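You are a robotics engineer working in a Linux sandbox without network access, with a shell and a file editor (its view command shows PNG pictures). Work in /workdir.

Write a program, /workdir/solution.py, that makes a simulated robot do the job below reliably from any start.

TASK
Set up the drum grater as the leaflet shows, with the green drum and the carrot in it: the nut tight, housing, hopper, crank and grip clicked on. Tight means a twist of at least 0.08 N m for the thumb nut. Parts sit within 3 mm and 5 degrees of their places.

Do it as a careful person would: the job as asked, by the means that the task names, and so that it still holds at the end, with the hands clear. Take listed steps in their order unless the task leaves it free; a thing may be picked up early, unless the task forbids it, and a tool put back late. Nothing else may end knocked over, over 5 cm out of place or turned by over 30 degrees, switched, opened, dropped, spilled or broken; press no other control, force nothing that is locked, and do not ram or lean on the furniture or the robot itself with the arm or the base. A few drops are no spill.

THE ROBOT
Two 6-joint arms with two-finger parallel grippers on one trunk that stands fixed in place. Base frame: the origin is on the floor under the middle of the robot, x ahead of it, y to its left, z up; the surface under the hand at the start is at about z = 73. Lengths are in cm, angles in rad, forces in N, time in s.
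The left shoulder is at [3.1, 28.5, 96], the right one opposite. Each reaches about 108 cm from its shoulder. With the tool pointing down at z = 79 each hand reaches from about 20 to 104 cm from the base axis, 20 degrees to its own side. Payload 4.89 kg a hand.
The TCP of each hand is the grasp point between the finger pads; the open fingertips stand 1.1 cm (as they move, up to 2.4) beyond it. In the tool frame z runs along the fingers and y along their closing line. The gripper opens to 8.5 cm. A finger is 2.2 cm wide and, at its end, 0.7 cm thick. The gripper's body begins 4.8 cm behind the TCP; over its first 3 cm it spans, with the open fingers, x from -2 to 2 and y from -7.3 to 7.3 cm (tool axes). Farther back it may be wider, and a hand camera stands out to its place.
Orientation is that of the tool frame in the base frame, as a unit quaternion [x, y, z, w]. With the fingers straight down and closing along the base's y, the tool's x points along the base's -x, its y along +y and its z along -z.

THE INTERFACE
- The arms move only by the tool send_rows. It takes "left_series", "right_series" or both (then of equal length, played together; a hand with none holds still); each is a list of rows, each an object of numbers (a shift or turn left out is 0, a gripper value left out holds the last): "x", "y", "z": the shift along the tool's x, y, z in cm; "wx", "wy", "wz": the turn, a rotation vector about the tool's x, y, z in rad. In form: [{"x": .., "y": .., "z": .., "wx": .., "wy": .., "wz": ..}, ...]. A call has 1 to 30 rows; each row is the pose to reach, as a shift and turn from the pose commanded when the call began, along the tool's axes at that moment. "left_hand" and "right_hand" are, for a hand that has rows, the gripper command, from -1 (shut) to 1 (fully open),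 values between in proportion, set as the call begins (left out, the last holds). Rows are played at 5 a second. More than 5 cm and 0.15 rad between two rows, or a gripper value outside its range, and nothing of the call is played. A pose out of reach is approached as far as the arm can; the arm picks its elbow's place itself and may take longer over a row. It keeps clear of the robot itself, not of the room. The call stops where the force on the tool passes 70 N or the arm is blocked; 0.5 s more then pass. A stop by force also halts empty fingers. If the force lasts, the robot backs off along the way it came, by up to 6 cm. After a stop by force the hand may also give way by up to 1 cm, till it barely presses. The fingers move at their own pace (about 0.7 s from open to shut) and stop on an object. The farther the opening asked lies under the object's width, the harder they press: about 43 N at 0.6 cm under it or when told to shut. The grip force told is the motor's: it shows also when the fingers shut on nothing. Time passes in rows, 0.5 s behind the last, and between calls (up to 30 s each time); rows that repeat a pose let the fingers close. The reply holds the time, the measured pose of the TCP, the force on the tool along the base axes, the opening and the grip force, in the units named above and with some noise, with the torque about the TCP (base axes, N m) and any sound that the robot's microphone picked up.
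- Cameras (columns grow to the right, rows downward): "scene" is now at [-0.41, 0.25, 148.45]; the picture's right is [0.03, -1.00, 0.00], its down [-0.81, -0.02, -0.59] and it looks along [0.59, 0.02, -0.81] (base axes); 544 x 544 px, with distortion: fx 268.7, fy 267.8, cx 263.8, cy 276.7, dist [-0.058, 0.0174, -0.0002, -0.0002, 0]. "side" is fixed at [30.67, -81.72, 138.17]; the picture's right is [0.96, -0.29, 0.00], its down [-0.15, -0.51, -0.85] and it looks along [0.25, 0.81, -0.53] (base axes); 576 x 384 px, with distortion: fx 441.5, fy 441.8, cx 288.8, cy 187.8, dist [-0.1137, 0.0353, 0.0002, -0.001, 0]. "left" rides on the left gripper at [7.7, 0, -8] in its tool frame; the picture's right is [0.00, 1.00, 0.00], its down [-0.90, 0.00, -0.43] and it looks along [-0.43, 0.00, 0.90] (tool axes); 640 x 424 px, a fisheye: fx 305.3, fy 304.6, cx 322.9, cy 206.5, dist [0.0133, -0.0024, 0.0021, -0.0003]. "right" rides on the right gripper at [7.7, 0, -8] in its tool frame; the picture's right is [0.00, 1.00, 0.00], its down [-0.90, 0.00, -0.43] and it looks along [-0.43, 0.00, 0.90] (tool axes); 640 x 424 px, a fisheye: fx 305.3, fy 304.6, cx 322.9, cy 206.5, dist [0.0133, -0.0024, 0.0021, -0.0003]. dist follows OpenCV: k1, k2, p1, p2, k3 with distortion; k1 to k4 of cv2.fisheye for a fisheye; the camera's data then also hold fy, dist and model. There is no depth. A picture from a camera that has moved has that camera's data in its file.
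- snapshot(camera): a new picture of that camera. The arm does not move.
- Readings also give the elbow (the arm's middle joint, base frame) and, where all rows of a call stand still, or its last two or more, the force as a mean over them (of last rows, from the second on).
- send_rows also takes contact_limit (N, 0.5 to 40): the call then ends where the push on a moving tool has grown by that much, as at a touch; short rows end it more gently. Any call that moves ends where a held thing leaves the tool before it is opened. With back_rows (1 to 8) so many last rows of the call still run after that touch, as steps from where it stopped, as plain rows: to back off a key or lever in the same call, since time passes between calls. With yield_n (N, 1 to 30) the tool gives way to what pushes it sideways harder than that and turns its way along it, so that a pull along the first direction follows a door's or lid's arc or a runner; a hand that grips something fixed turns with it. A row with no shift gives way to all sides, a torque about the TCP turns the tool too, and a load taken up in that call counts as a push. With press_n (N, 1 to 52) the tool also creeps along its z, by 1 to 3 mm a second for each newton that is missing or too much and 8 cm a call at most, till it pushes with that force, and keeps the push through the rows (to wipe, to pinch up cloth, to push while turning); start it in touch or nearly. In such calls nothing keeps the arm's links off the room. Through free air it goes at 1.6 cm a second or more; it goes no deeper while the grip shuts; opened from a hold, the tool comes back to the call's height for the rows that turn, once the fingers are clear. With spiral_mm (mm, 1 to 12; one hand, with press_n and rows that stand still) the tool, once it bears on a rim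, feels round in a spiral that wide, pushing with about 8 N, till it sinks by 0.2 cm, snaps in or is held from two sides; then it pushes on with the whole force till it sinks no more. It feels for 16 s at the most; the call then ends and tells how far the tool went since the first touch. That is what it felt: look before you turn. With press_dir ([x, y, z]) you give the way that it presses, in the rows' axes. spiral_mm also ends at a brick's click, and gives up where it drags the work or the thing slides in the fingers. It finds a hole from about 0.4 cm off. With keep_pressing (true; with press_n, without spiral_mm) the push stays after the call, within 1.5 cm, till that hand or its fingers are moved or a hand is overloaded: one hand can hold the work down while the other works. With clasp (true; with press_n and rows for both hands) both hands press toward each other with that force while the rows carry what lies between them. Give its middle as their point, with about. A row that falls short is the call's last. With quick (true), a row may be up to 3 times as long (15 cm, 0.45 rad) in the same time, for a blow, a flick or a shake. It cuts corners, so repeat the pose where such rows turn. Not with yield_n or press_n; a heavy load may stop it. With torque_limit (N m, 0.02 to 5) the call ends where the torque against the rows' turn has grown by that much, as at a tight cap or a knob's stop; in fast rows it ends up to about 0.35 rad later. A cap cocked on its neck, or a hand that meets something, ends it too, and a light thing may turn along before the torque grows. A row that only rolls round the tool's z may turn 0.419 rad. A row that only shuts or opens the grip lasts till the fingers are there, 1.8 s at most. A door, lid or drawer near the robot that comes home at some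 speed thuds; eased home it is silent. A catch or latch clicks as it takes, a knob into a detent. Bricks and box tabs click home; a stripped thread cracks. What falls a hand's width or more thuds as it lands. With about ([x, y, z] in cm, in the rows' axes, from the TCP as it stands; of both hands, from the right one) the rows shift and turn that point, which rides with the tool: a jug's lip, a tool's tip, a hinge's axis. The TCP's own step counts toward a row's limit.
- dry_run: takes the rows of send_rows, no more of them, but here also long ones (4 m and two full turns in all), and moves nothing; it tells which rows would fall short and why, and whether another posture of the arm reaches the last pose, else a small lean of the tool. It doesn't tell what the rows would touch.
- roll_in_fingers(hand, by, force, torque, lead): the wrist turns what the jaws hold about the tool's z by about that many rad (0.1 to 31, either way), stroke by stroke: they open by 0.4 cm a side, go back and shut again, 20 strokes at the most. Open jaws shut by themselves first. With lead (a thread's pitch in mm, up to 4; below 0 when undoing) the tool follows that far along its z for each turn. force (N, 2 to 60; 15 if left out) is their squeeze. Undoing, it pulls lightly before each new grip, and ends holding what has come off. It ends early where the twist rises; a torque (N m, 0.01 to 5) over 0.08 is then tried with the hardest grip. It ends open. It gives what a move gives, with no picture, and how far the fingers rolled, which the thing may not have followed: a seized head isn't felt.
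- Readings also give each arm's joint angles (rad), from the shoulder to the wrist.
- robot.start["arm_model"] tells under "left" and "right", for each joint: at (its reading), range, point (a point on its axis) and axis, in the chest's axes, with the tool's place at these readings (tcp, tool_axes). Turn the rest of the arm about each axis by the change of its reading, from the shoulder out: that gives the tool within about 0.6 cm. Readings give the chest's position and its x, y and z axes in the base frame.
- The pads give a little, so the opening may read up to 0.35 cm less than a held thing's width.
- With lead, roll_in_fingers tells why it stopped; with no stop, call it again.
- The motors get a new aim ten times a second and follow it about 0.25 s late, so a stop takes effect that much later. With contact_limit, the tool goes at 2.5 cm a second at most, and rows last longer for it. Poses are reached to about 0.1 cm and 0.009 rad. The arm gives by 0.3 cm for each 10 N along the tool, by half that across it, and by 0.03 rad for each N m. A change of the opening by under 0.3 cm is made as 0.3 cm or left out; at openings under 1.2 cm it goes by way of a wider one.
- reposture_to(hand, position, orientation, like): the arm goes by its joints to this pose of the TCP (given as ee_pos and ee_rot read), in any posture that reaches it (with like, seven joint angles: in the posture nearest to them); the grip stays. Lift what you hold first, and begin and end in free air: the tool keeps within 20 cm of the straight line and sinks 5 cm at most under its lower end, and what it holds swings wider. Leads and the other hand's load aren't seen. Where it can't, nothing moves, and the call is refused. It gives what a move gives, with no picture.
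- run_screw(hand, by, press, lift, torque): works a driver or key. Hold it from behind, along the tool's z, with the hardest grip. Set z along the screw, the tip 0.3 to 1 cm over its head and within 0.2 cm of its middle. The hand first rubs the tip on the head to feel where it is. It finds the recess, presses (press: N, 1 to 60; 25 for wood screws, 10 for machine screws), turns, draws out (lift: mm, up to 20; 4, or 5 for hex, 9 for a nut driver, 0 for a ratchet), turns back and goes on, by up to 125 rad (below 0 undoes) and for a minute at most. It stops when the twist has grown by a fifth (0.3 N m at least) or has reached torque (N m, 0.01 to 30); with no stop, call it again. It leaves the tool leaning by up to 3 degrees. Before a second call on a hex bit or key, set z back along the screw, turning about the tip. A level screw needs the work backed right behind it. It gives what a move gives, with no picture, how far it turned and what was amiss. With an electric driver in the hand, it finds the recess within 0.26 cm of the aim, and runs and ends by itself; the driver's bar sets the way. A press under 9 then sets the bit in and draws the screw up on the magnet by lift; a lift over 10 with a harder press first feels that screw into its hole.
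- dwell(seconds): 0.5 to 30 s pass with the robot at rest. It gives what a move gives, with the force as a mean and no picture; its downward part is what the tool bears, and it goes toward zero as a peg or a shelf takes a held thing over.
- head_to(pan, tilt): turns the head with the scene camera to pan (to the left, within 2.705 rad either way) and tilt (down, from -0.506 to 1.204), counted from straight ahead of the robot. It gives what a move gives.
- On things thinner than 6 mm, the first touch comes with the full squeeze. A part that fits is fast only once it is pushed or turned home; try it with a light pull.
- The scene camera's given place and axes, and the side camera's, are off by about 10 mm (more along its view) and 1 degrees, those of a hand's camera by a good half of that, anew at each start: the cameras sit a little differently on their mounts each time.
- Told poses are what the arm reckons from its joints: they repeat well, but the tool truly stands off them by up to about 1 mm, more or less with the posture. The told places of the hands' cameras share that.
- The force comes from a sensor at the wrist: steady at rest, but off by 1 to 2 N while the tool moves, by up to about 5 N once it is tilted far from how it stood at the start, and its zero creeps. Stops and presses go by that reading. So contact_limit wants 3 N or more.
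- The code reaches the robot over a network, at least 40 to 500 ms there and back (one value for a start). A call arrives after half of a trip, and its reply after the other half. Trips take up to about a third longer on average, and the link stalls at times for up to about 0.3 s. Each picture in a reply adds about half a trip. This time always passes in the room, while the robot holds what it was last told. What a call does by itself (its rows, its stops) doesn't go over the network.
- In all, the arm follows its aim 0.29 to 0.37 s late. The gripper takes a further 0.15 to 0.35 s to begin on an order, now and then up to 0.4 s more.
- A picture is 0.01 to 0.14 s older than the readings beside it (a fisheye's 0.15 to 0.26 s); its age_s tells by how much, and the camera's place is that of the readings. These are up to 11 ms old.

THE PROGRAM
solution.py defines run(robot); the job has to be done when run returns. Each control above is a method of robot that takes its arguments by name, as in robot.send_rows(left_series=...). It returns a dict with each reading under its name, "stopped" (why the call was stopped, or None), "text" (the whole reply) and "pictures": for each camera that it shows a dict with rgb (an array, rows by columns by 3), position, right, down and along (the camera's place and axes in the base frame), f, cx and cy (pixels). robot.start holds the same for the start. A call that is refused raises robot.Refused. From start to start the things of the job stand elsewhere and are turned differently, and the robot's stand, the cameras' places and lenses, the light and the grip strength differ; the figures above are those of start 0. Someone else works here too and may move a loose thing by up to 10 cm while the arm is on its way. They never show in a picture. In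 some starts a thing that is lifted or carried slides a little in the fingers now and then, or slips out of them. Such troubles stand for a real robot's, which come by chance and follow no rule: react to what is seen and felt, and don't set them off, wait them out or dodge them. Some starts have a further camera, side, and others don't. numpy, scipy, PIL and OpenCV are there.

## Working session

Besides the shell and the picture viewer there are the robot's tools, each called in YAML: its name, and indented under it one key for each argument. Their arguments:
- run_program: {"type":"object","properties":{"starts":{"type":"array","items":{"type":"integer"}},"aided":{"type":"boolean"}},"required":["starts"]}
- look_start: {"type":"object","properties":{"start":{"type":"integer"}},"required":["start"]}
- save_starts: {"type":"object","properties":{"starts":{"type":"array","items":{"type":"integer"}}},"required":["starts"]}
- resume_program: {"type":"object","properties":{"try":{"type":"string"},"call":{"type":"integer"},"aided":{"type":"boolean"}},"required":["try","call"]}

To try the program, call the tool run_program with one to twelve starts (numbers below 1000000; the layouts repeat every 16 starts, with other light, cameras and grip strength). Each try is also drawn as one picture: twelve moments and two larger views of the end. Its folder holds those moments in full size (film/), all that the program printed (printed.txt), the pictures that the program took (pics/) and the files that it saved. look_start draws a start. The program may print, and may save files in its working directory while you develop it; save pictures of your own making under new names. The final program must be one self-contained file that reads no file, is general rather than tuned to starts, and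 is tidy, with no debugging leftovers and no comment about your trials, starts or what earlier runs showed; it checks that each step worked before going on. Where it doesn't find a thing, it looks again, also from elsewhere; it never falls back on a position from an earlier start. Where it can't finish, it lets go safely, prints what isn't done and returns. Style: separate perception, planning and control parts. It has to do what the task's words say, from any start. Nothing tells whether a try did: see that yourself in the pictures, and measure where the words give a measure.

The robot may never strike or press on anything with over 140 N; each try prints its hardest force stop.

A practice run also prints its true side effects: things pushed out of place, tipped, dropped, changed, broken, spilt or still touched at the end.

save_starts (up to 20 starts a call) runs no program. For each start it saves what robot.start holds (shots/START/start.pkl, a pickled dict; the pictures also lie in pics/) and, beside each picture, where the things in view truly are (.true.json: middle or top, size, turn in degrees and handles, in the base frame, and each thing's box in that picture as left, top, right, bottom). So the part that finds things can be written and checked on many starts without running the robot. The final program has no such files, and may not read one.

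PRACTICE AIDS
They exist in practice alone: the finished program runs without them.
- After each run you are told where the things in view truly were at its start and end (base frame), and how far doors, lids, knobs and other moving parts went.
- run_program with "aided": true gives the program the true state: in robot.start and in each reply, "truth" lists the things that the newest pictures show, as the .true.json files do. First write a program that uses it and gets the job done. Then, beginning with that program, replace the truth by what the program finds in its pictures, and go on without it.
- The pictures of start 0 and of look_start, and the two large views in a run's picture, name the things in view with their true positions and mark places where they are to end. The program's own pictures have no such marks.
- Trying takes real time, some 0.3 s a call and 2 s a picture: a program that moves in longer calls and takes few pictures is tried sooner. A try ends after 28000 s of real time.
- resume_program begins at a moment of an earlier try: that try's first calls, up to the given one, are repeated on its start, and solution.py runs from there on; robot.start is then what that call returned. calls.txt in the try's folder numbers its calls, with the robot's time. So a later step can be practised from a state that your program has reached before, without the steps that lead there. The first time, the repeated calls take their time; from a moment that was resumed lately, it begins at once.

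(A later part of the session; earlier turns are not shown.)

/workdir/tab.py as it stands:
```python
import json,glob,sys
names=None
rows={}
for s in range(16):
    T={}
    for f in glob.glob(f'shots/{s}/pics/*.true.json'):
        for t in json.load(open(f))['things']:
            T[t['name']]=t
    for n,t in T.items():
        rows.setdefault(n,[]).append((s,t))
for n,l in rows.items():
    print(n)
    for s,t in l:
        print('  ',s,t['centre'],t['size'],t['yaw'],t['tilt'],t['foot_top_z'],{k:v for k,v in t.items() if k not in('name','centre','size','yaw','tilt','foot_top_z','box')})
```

View /workdir/pics/all_scene.png

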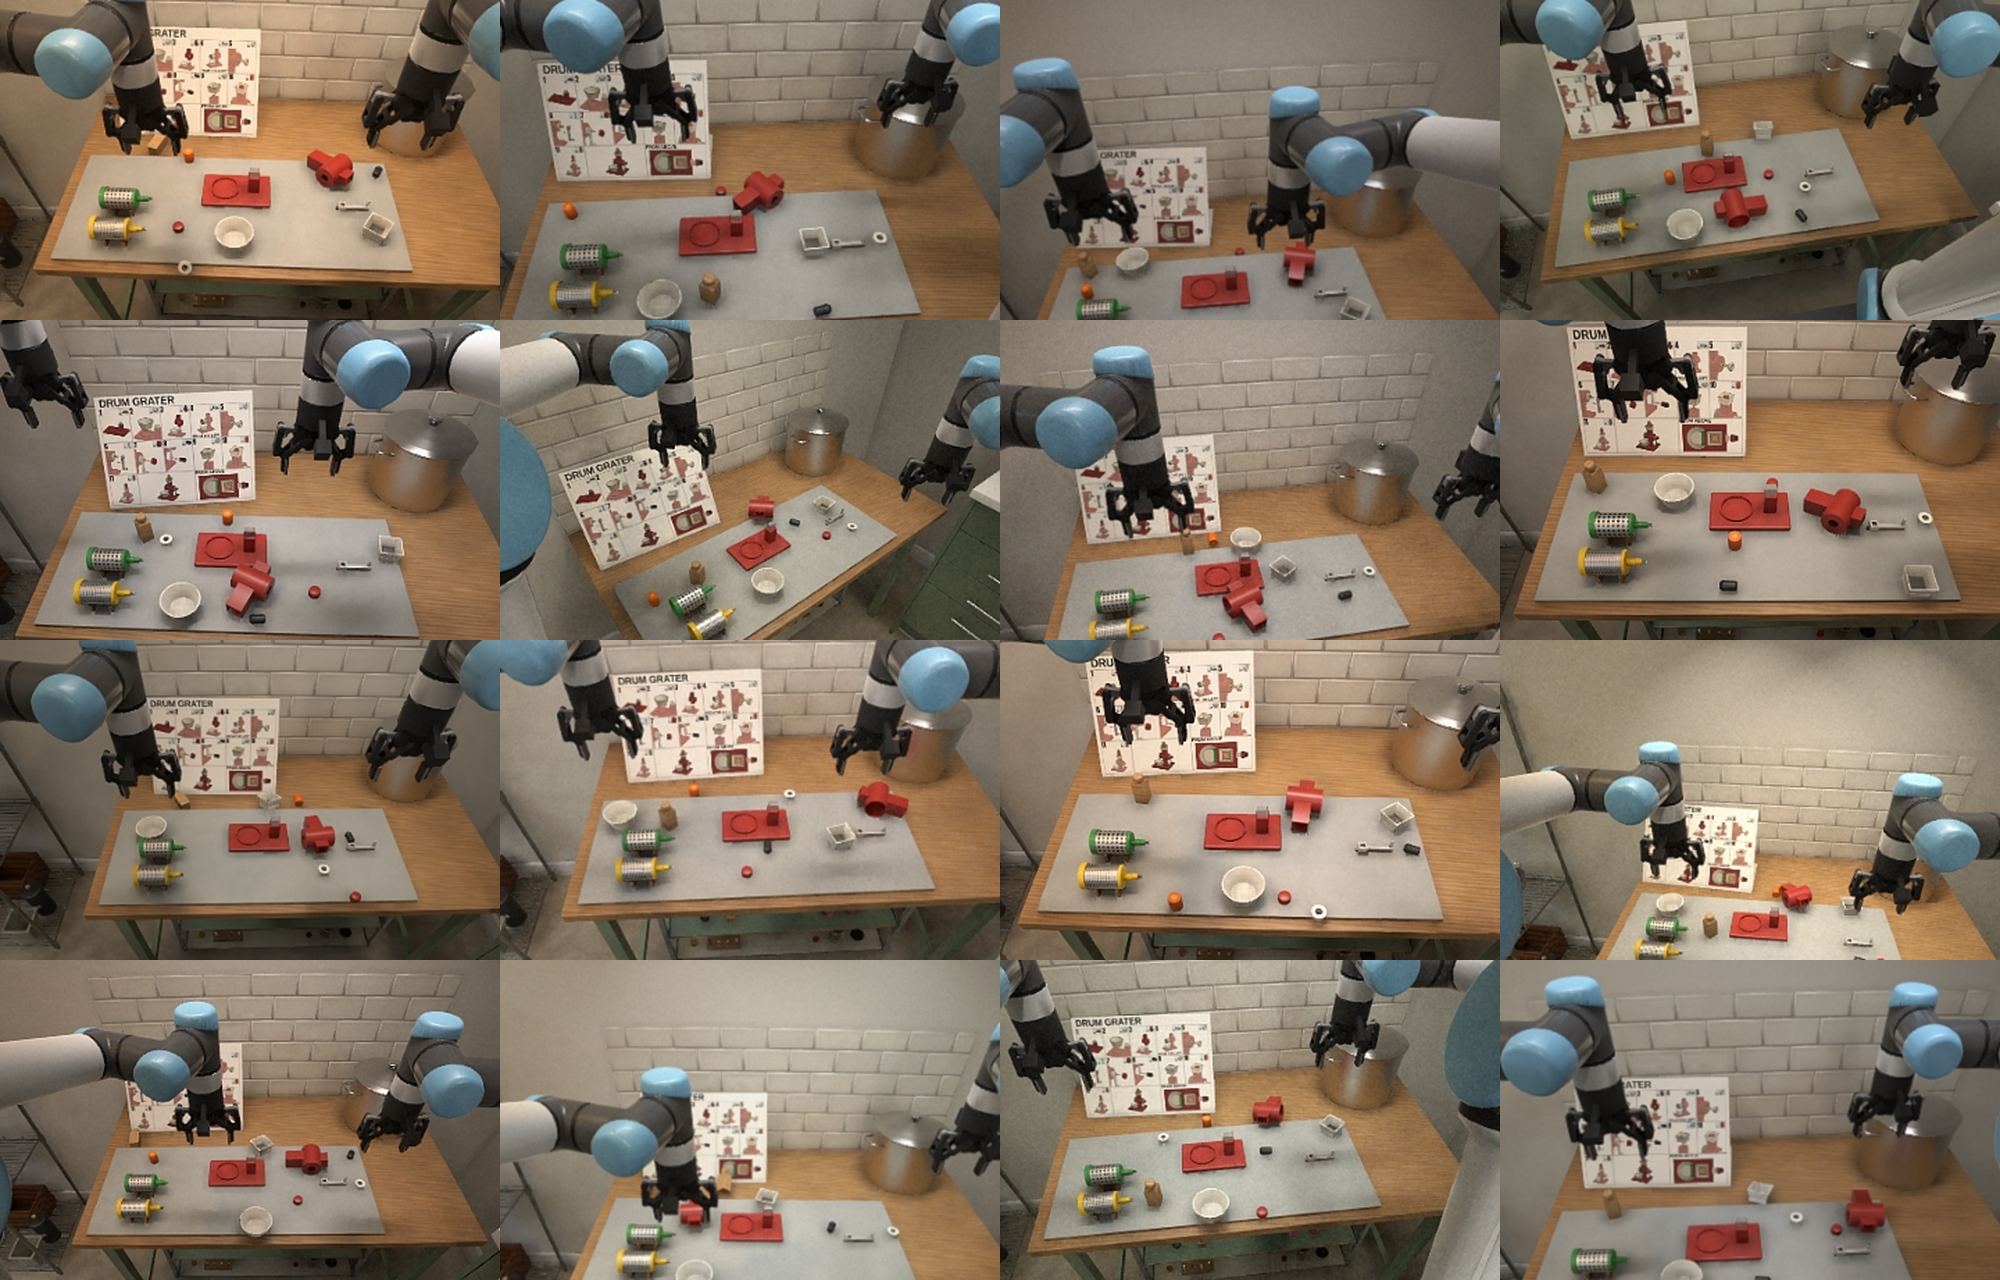

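```bash
mkdir -p /workdir/dev; cd /workdir; cat > dev/base0.py <<'EOF'
import numpy as np, pickle, json
from scipy.spatial.transform import Rotation as Rot
from PIL import Image
def unit(v):
    v=np.asarray(v,float); return v/np.linalg.norm(v)
def frame(z,x):
    z=unit(z); x=np.asarray(x,float); x=unit(x-z*(x@z)); return np.column_stack([x,np.cross(z,x),z])
CAM_P=np.array([7.7,0,-8.0]); CAM_R=np.column_stack([[0,1,0],[-.903,0,-.43],[-.43,0,.903]])
class R0:
    def __init__(s,robot):
        s.r=robot; s.last=robot.start
    def pose(s,h):
        return np.array(s.last[h+'_ee_pos'],float), Rot.from_quat(s.last[h+'_ee_rot']).as_matrix()
    def move(s,h,p,R=None,step=4.0,rstep=0.14,grip=None,**kw):
        for _ in range(4):
            p0,R0_=s.pose(h)
            if R is None: R=R0_
            d=R0_.T@(np.array(p)-p0); w=Rot.from_matrix(R0_.T@R).as_rotvec()
            n=int(max(1,np.ceil(np.linalg.norm(d)/step),np.ceil(np.linalg.norm(w)/rstep)))
            rows=[dict(zip(['x','y','z','wx','wy','wz'],map(float,np.r_[d,w]*(i+1)/n))) for i in range(n)][:30]
            a={h+'_series':rows}
            if grip is not None: a[h+'_hand']=grip
            s.last=s.r.send_rows(**a,**kw)
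            if n<=30 or s.last['stopped']: break
        return s.last
    def look(s,h,target,dirn,dist,down):
        along=unit(dirn); dn=np.asarray(down,float); dn=unit(dn-along*(dn@along)); right=np.cross(dn,along)
        Rc=np.column_stack([right,dn,along]); R=Rot.from_matrix(Rc@CAM_R.T).as_matrix()
        pc=np.array(target)-along*dist
        return pc-R@CAM_P,R
EOF
cat dev/base0.py > solution.py; cat >> solution.py <<'EOF'
def run(robot):
    a=R0(robot)
    print(robot.start['truth'] if 'truth' in robot.start else None)
    c=np.array([87.5,24.6,86.3]); 
    n=unit([0.81,0,-0.59]); up=unit([0.59,0,0.81]); left=np.array([0,1,0.])
    p,R=a.look('left',c,n,30,up)
    r=a.move('left',p,R); print(r['text']); print(r.keys(), r['pictures'].keys())
    r=robot.snapshot(camera='left'); print(r['text'], r.keys())
    for v in (7.5,0,-7.5):
        for u in (13,0,-13):
            p,R=a.look('left',c+up*v+left*u+up*0,n,16,up)
            r=a.move('left',p,R); print(r['stopped'],np.round(p,1),r['left_ee_pos'])
            robot.snapshot(camera='left')
EOF
```

```text
(no output)
```

run_program:
  starts: [1]
  aided: true

```text
start 1: the program ran to its end; ended at 20 s after 20 calls; force stops 0; side effects: none; picture: runs/002_start1/film.png
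truly, at the start (base frame, cm): catch bowl middle [38.6, 14.6, 76.2], turned -55.0 degrees; green grating drum middle [49.9, 29.6, 78.2], turned 107.0 degrees; white bush middle [53.0, -35.8, 75.0], turned 154.0 degrees; carrot piece middle [65.2, 38.8, 76.0], turned 52.0 degrees; wooden pusher middle [40.4, 4.3, 78.4], turned 62.0 degrees; grater housing middle [67.5, -8.3, 77.0], turned -145.0 degrees; grater crank middle [51.9, -28.1, 76.4], turned -90.0 degrees; thumb nut middle [71.8, 1.3, 73.9], turned -11.0 degrees; black crank grip middle [35.4, -18.8, 75.3], turned 102.0 degrees; grater hopper middle [52.2, -19.5, 76.0], turned 93.0 degrees; stock pot lid middle [85.4, -50.0, 94.4], turned -78.0 degrees; grater stand middle [56.4, 2.5, 78.6], turned -90.0 degrees; stock pot middle [85.4, -50.0, 82.6], turned -78.0 degrees; grey parts board middle [51.9, 3.0, 74.9], turned -90.0 degrees; yellow grating drum middle [40.4, 29.6, 78.2], turned 169.0 degrees; grater leaflet middle [87.5, 24.6, 86.3], turned -92.0 degrees
truly, at the end (base frame, cm): catch bowl middle [38.6, 14.6, 76.2], turned -55.0 degrees; green grating drum middle [49.9, 29.6, 78.2], turned 107.0 degrees; white bush middle [53.0, -35.8, 75.0], turned 154.0 degrees; carrot piece middle [65.2, 38.8, 76.0], turned 52.0 degrees; wooden pusher middle [40.4, 4.3, 78.4], turned 62.0 degrees; grater housing middle [67.5, -8.3, 77.0], turned -145.0 degrees; grater crank middle [51.9, -28.1, 76.4], turned -90.0 degrees; thumb nut middle [71.8, 1.3, 73.9], turned -11.0 degrees; black crank grip middle [35.4, -18.8, 75.3], turned 102.0 degrees; grater hopper middle [52.2, -19.5, 76.0], turned 93.0 degrees; grater leaflet middle [87.5, 24.6, 86.3], turned -92.0 degrees; stock pot lid middle [85.4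, -50.0, 94.4], turned -78.0 degrees; grater stand middle [56.4, 2.5, 78.6], turned -90.0 degrees; stock pot middle [85.4, -50.0, 82.6], turned -78.0 degrees; grey parts board middle [51.9, 3.0, 74.9], turned -90.0 degrees
4], 'handles': [[85.4, -50.0, 96.8]]}, {'name': 'grater stand', 'centre': [56.4, 2.5, 78.6], 'size': [18.0, 11.0, 8.9], 'yaw': -90.0, 'tilt': 0, 'foot_top_z': [74.2, 83.1]}, {'name': 'stock pot', 'centre': [85.4, -50.0, 82.6], 'size': [30.8, 24.3, 19.1], 'yaw': -78.0, 'tilt': 0, 'foot_top_z': [73.0, 92.1], 'handles': [[88.5, -64.7, 89.1], [82.3, -35.3, 89.1]]}, {'name': 'grey parts board', 'centre': [51.9, 3.0, 74.9], 'size': [86.0, 36.0, 3.7], 'yaw': -90.0, 'tilt': 0, 'foot_top_z': [73.0, 76.7]}, {'name': 'yellow grating drum', 'centre': [40.4, 29.6, 78.2], 'size': [5.8, 5.7, 12.8], 'yaw': 169.0, 'tilt': 90, 'foot_top_z': [75.3, 81.1]}, {'name': 'grater leaflet', 'centre': [87.5, 24.6, 86.3], 'size': [42.0, 19.3, 26.5], 'yaw': -92.0, 'tilt': 0, 'foot_top_z': [73.0, 99.5]}]
t: 2.0
left_ee_pos: [73.82, 24.59, 100.66]
left_ee_rot: [0.001, 0.969, 0.001, 0.245]
left_force: [-0.4, -0.3, -0.3]
left_wrist_torque: [0.04, -0.02, 0.03]
left_finger_gap: 8.52
left_grasp_force: 0.0
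left_joint angles: [0.072, 0.34, 0.0, 1.731, 2.566, 1.606, 0.059]
left_elbow: [20.12, 40.32, 136.09]
right_ee_pos: [65.21, -38.18, 99.73]
right_ee_rot: [0.003, 1.0, 0.002, 0.0]
right_force: [0.5, 0.1, -0.2]
right_wrist_torque: [-0.02, 0.06, 0.0]
right_finger_gap: 8.52
right_grasp_force: 0.0
right_joint angles: [-0.166, 0.258, 0.0, 1.655, 1.911, 1.567, -0.159]
right_elbow: [16.8, -43.1, 137.11]
left joints allow a turn about the tool's z of: [2.967, -2.967]
chest position: [0.02, -0.01, 96.0]
chest axes: [[1.0, 0.0, -0.0001], [0.0, 1.0, 0.0], [0.0001, 0.0, 1.0]]
head pan, tilt: [-0.049, 0.904]
dict_keys(['stopped', 'text', 't', 'left_ee_pos', 'left_ee_rot', 'left_force', 'left_wrist_torque', 'left_finger_gap', 'left_grasp_force', 'left_joint angles', 'left_elbow', 'right_ee_pos', 'right_ee_rot', 'right_force', 'right_wrist_torque', 'right_finger_gap', 'right_grasp_force', 'right_joint angles', 'right_elbow', "left joints allow a turn about the tool's z of", 'chest position', 'chest axes', 'head pan, tilt', 'truth', 'pictures']) dict_keys([])
taken dict_keys(['stopped', 'text', 'taken', 'truth', 'pictures'])
None [89.6 37.6 98.4] [89.54, 37.68, 98.35]
None [89.6 24.6 98.4] [89.66, 24.6, 98.51]
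None [89.6 11.6 98.4] [89.53, 11.54, 98.44]
None [85.1 37.6 92.4] [85.17, 37.62, 92.28]
None [85.1 24.6 92.4] [85.17, 24.56, 92.38]
None [85.1 11.6 92.4] [85.1, 11.6, 92.37]
None [80.7 37.6 86.3] [80.83, 37.63, 86.22]
None [80.7 24.6 86.3] [80.7, 24.59, 86.29]
None [80.7 11.6 86.3] [80.84, 11.57, 86.23]
```

```bash
cd /workdir; ls runs/002_start1 runs/002_start1/pics; cat runs/002_start1/calls.txt | head -5; python3 -c "
from PIL import Image
import glob
fs=sorted(glob.glob('runs/002_start1/pics/*left.png'))
print(fs)
Image.open(fs[1]).resize((1600,1060),Image.LANCZOS).save('pics/leaf0.png')
"
```

```text
runs/002_start1:
calls.txt
film
film.png
pics
printed.txt
solution.py

runs/002_start1/pics:
000_left.json
000_left.png
000_right.json
000_right.png
000_scene.json
000_scene.png
000_side.json
000_side.png
002_left.json
002_left.png
004_left.json
004_left.png
007_left.json
007_left.png
009_left.json
009_left.png
011_left.json
011_left.png
014_left.json
014_left.png
016_left.json
016_left.png
018_left.json
018_left.png
021_left.json
021_left.png
023_left.json
023_left.png
1 2.0 s send_rows
2 2.1 s snapshot
3 4.2 s send_rows
4 4.3 s snapshot
5 6.0 s send_rows
['runs/002_start1/pics/000_left.png', 'runs/002_start1/pics/002_left.png', 'runs/002_start1/pics/004_left.png', 'runs/002_start1/pics/007_left.png', 'runs/002_start1/pics/009_left.png', 'runs/002_start1/pics/011_left.png', 'runs/002_start1/pics/014_left.png', 'runs/002_start1/pics/016_left.png', 'runs/002_start1/pics/018_left.png', 'runs/002_start1/pics/021_left.png', 'runs/002_start1/pics/023_left.png']
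```

View /workdir/pics/leaf0.png

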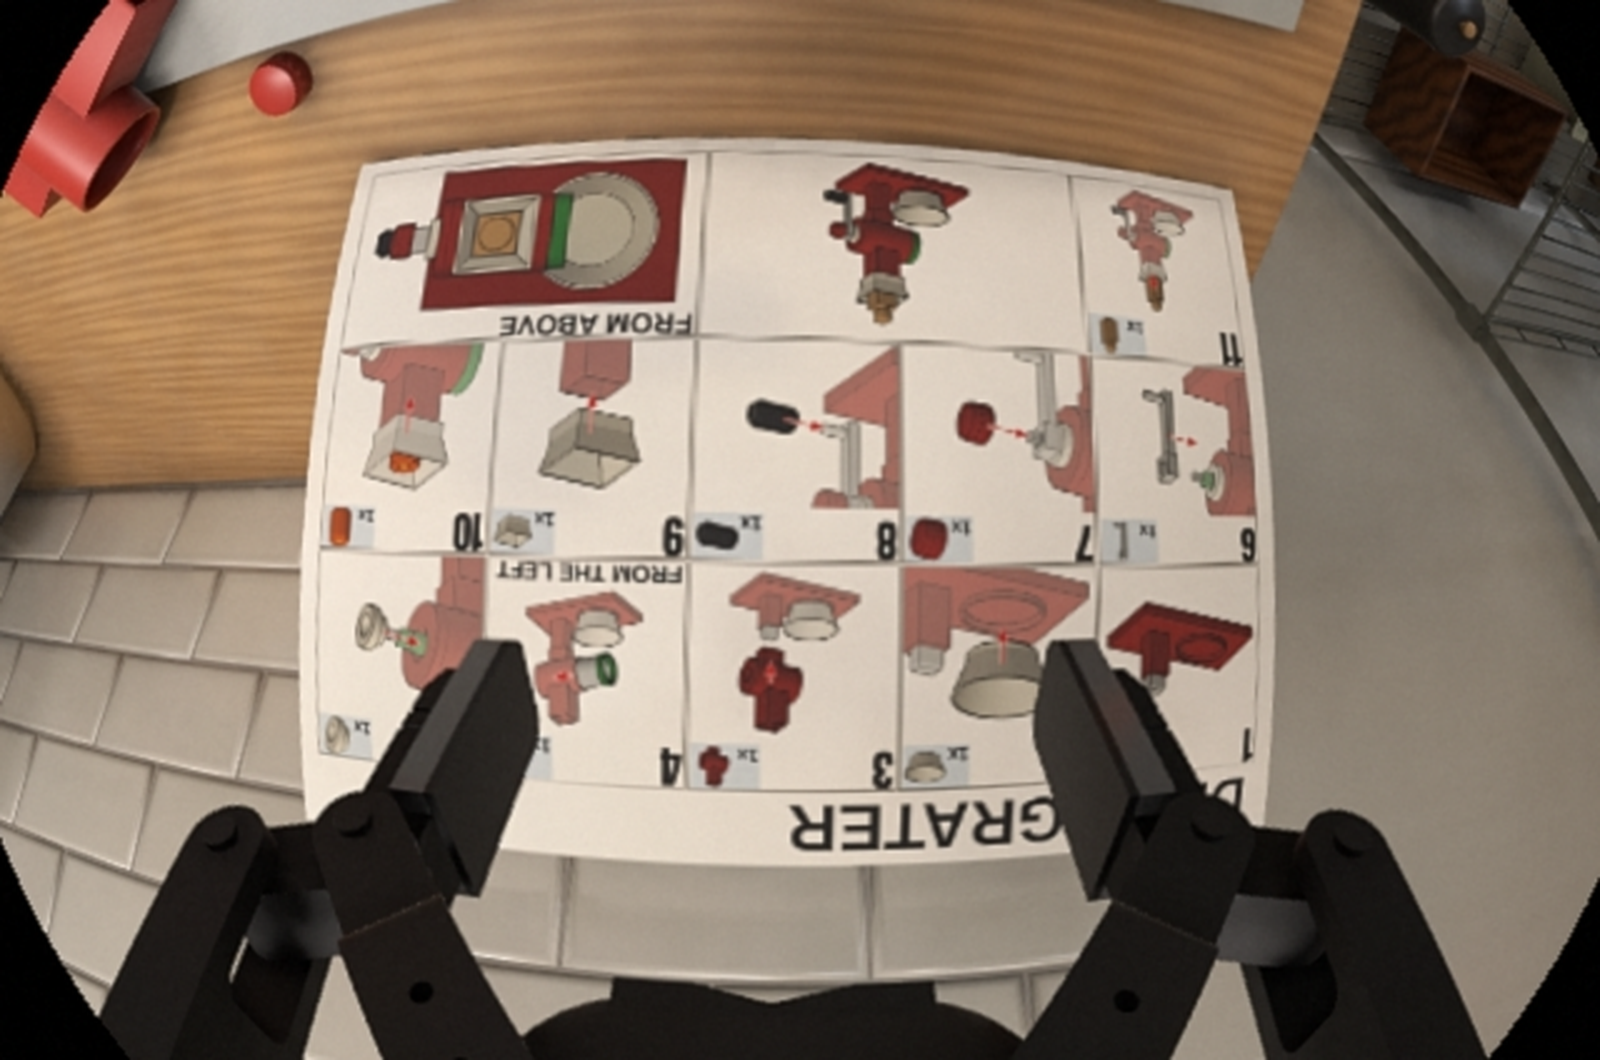

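```bash
cd /workdir; python3 -c "
from PIL import Image
import glob
fs=sorted(glob.glob('runs/002_start1/pics/*left.png'))[2:]
W=Image.new('RGB',(1920,1272))
for i,f in enumerate(fs):
    W.paste(Image.open(f).rotate(180).crop((107,100,533,382)).resize((640,424),Image.LANCZOS),((i%3)*640,(i//3)*424))
W.save('pics/leaf1.png')
"
```

```text
(no output)
```

View /workdir/pics/leaf1.png

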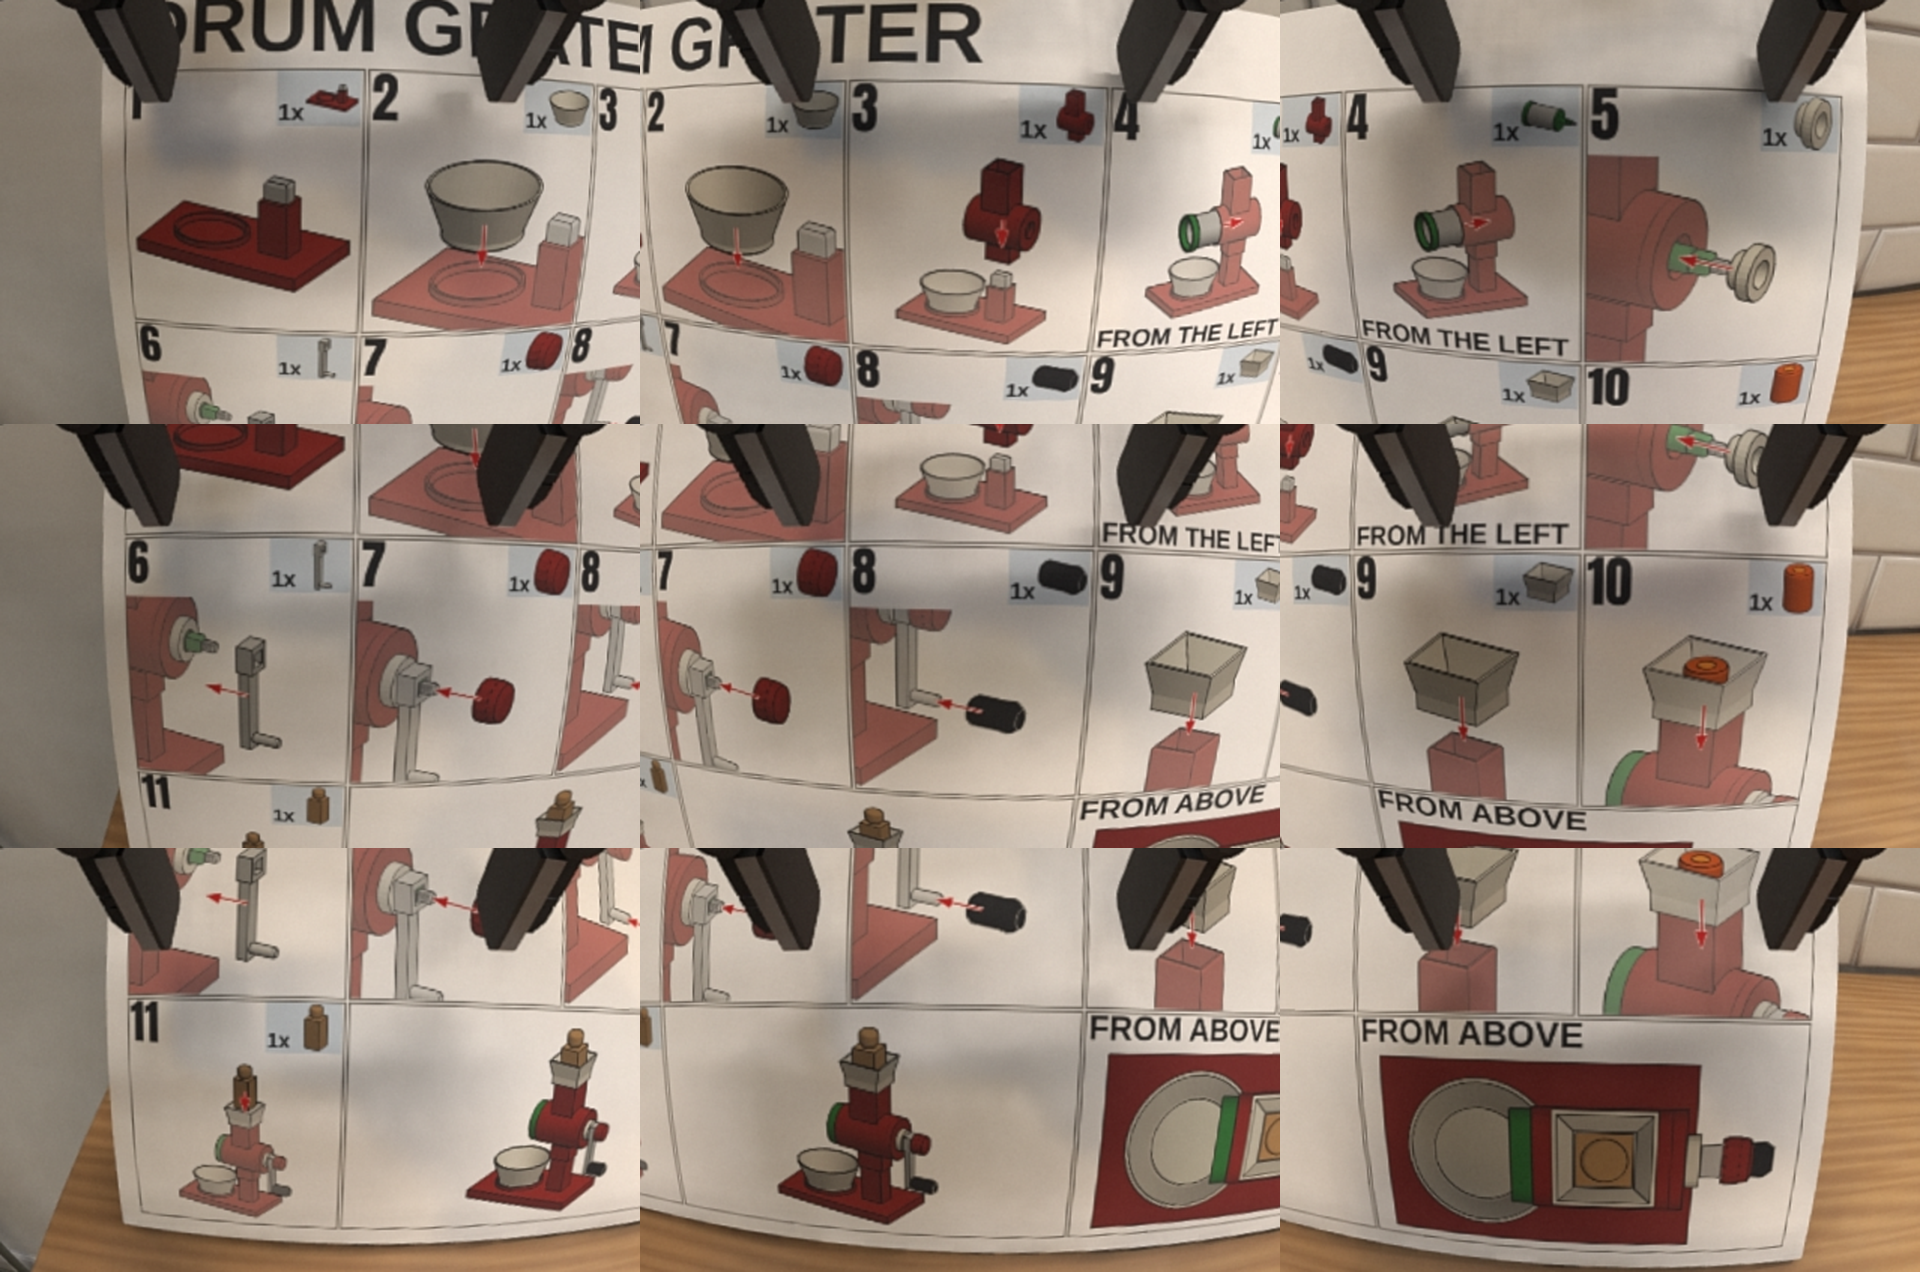

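```bash
cd /workdir
cat dev/base0.py > solution.py; cat >> solution.py <<'EOF'
def run(robot):
    a=R0(robot)
    P={'housing':([67.5,-8.3,77],'right',17),'crank':([51.9,-28.1,76.4],'right',13),'bush':([53,-35.8,75],'right',12),'hopper':([52.2,-19.5,76],'right',14),
       'grip':([35.4,-18.8,75.3],'right',12.5),'nut':([71.8,1.3,73.9],'left',14),'stand':([56.4,2.5,78.6],'left',17),'post':([56.4,-2.5,81.6],'left',12),'drum':([49.9,29.6,78.2],'left',15),'shaft':([49.9,24.6,78.2],'left',12),
       'bowl':([38.6,14.6,76.2],'left',15),'pusher':([40.4,4.3,79.4],'left',14),'carrot':([65.2,38.8,76],'left',13)}
    out=[]
    home={'left':([50,35,105],frame([0,0,-1],[-1,0,0])),'right':([50,-40,105],frame([0,0,-1],[-1,0,0]))}
    prev=None
    for name,(c,h,dist) in P.items():
        if prev and prev!=h: a.move(prev,*home[prev])
        prev=h
        for az,el in ((0,8),(0,50),(-75,50),(75,50),(-150 if h=='left' else 150,45)):
            az_,el_=np.radians([az,el])
            hd=np.array([np.cos(az_),np.sin(az_),0])
            d=hd*np.sin(el_)+np.array([0,0,-np.cos(el_)])
            p,R=a.look(h,np.array(c),d,dist+(1.5 if el<20 else 0),hd+[0,0,1.])
            p0,_=a.pose(h)
            a.move(h,[p0[0],p0[1],92])
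            pc,Rc=a.pose(h)
            # turn by way of the home orientation
            if Rot.from_matrix(Rc.T@R).magnitude()>2.0: a.move(h,[p[0],p[1],92],home[h][1])
            a.move(h,[p[0],p[1],92],R)
            r=a.move(h,p,R,contact_limit=None) if False else a.move(h,p,R)
            robot.send_rows(**{h+'_series':[{'x':0}]})
            s=robot.snapshot(camera=h)
            print(name,az,el,r['stopped'],np.round(np.array(r[h+'_ee_pos'])-p,1))
            out.append((name,h,az,el,s['pictures'][h],a.pose(h)))
    pickle.dump(out,open('views.pkl','wb'))
EOF
```

```text
(no output)
```

run_program:
  starts: [1]

```text
start 1: the program ran to its end; ended at 547 s after 358 calls; force stops 0; side effects: none; picture: runs/003_start1/film.png
truly, at the start (base frame, cm): catch bowl middle [38.6, 14.6, 76.2], turned -55.0 degrees; green grating drum middle [49.9, 29.6, 78.2], turned 107.0 degrees; white bush middle [53.0, -35.8, 75.0], turned 154.0 degrees; carrot piece middle [65.2, 38.8, 76.0], turned 52.0 degrees; wooden pusher middle [40.4, 4.3, 78.4], turned 62.0 degrees; grater housing middle [67.5, -8.3, 77.0], turned -145.0 degrees; grater crank middle [51.9, -28.1, 76.4], turned -90.0 degrees; thumb nut middle [71.8, 1.3, 73.9], turned -11.0 degrees; black crank grip middle [35.4, -18.8, 75.3], turned 102.0 degrees; grater hopper middle [52.2, -19.5, 76.0], turned 93.0 degrees; stock pot lid middle [85.4, -50.0, 94.4], turned -78.0 degrees; grater stand middle [56.4, 2.5, 78.6], turned -90.0 degrees; stock pot middle [85.4, -50.0, 82.6], turned -78.0 degrees; grey parts board middle [51.9, 3.0, 74.9], turned -90.0 degrees; yellow grating drum middle [40.4, 29.6, 78.2], turned 169.0 degrees; grater leaflet middle [87.5, 24.6, 86.3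], turned -92.0 degrees
truly, at the end (base frame, cm): catch bowl middle [38.6, 14.6, 76.2], turned -55.0 degrees; green grating drum middle [49.9, 29.6, 78.2], turned 179.0 degrees; white bush middle [53.0, -35.8, 75.0], turned 154.0 degrees; carrot piece middle [65.2, 38.8, 76.0], turned 52.0 degrees; wooden pusher middle [40.4, 4.3, 78.4], turned 62.0 degrees; grater housing middle [67.5, -8.3, 77.0], turned -145.0 degrees; grater crank middle [51.9, -28.1, 76.4], turned -90.0 degrees; thumb nut middle [71.8, 1.3, 73.9], turned -11.0 degrees; black crank grip middle [35.4, -18.8, 75.3], turned 102.0 degrees; grater hopper middle [52.2, -19.5, 76.0], turned 93.0 degrees; yellow grating drum middle [40.4, 29.6, 78.2], turned 171.0 degrees; grater leaflet middle [87.5, 24.6, 86.3], turned -92.0 degrees; grater stand middle [56.4, 2.5, 78.6], turned -90.0 degrees; grey parts board middle [51.9, 3.0, 74.9], turned -90.0 degrees; stock pot lid middle [85.4, -50.0, 94.4], turned -78.0 degrees; stock pot middle [85.4, -50.0, 82.6], turned -78.0 degrees
housing 0 8 None [ 0. -0. -0.]
housing 0 50 None [-0. -0. -0.]
housing -75 50 None [-0.7 -0.9  8.2]
housing 75 50 None [-0.   0.   0.1]
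housing 150 45 None [ 0. -0.  0.]
crank 0 8 None [0. 0. 0.]
crank 0 50 None [0. 0. 0.]
crank -75 50 None [-0.  -0.1  0.1]
crank 75 50 None [-0.1  0.   0. ]
crank 150 45 None [ 0.1 -0.   0. ]
bush 0 8 None [ 0.   0.  -0.1]
bush 0 50 None [ 0. -0. -0.]
bush -75 50 None [0. 0. 0.]
bush 75 50 None [-0.1 -0.   0. ]
bush 150 45 None [-0.1 -0.  -0. ]
hopper 0 8 None [ 0. -0. -0.]
hopper 0 50 None [0. 0. 0.]
hopper -75 50 None [ 0.   0.1 -0. ]
hopper 75 50 None [-0.1 -0.   0.1]
hopper 150 45 None [-0.  0.  0.]
grip 0 8 None [-0.  0.  0.]
grip 0 50 None [ 0. -0. -0.]
grip -75 50 None [ 0. -0. -0.]
grip 75 50 None [-0.  -0.1  0. ]
grip 150 45 None [-0.1 -0.  -0. ]
nut 0 8 None [ 0.  -0.1 -0. ]
nut 0 50 None [-0.  -0.1  0. ]
nut -75 50 None [0.1 0.  0. ]
nut 75 50 None [ 0.  -0.1 -0. ]
nut -150 45 None [0.  0.1 0. ]
stand 0 8 None [0. 0. 0.]
stand 0 50 None [ 0.  0. -0.]
stand -75 50 None [ 0. -0. -0.]
stand 75 50 None [-0. -0.  0.]
stand -150 45 None [-0.1  0.   0. ]
post 0 8 None [0. 0. 0.]
post 0 50 None [ 0.  0. -0.]
post -75 50 None [-0.  0. -0.]
post 75 50 None [ 0.   0.1 -0. ]
post -150 45 None [ 0. -0. -0.]
drum 0 8 None [ 0.  0. -0.]
drum 0 50 None [-0.1 -0.  -0. ]
drum -75 50 None [ 0. -0.  0.]
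drum 75 50 None [-0.1  0.  -0. ]
drum -150 45 None [-0.  0.  0.]
shaft 0 8 None [-0.  0. -0.]
shaft 0 50 None [-0.   0.   0.1]
shaft -75 50 None [-0.1 -0.  -0. ]
shaft 75 50 None [-0.  0.  0.]
shaft -150 45 None [-0. -0.  0.]
bowl 0 8 None [-0.1  0.  -0. ]
bowl 0 50 None [-0.1 -0.   0. ]
bowl -75 50 None [-0.  -0.1 -0. ]
bowl 75 50 None [0.1 0.  0. ]
bowl -150 45 None [-0.   0.1  0. ]
pusher 0 8 None [-0. -0.  0.]
pusher 0 50 None [-0. -0.  0.]
pusher -75 50 None [-0.  -0.1 -0. ]
pusher 75 50 None [-0. -0.  0.]
pusher -150 45 None [-0. -0. -0.]
carrot 0 8 None [ 0.1  0.  -0. ]
carrot 0 50 None [-0.  0. -0.]
carrot -75 50 None [ 0.1 -0.   0.1]
carrot 75 50 None [-0.  0.  0.]
carrot -150 45 None [-0.  0.  0.]
```

```bash
cd /workdir; ls runs/003_start1; cat > dev/mont.py <<'EOF'
import pickle,sys,numpy as np
from PIL import Image
V=pickle.load(open('runs/003_start1/views.pkl','rb'))
def mont(names,out,half,sz=380):
    W=Image.new('RGB',(sz*5,sz*len(names)))
    for j,n in enumerate(names):
        for i,v in enumerate([v for v in V if v[0]==n]):
            h=half[j]
            W.paste(Image.fromarray(v[4]['rgb']).crop((323-h,206-h,323+h,206+h)).rotate(180).resize((sz,sz),Image.LANCZOS),(i*sz,j*sz))
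    W.save(out)
mont(['housing','crank','hopper'],'pics/m1.png',[150,125,100])
mont(['bush','grip','nut','carrot'],'pics/m2.png',[60,60,60,70])
mont(['stand','post','drum','shaft'],'pics/m3.png',[190,90,160,90])
mont(['bowl','pusher'],'pics/m4.png',[120,120])
EOF
python3 dev/mont.py
```

```text
calls.txt
film
film.png
pics
printed.txt
solution.py
views.pkl
```

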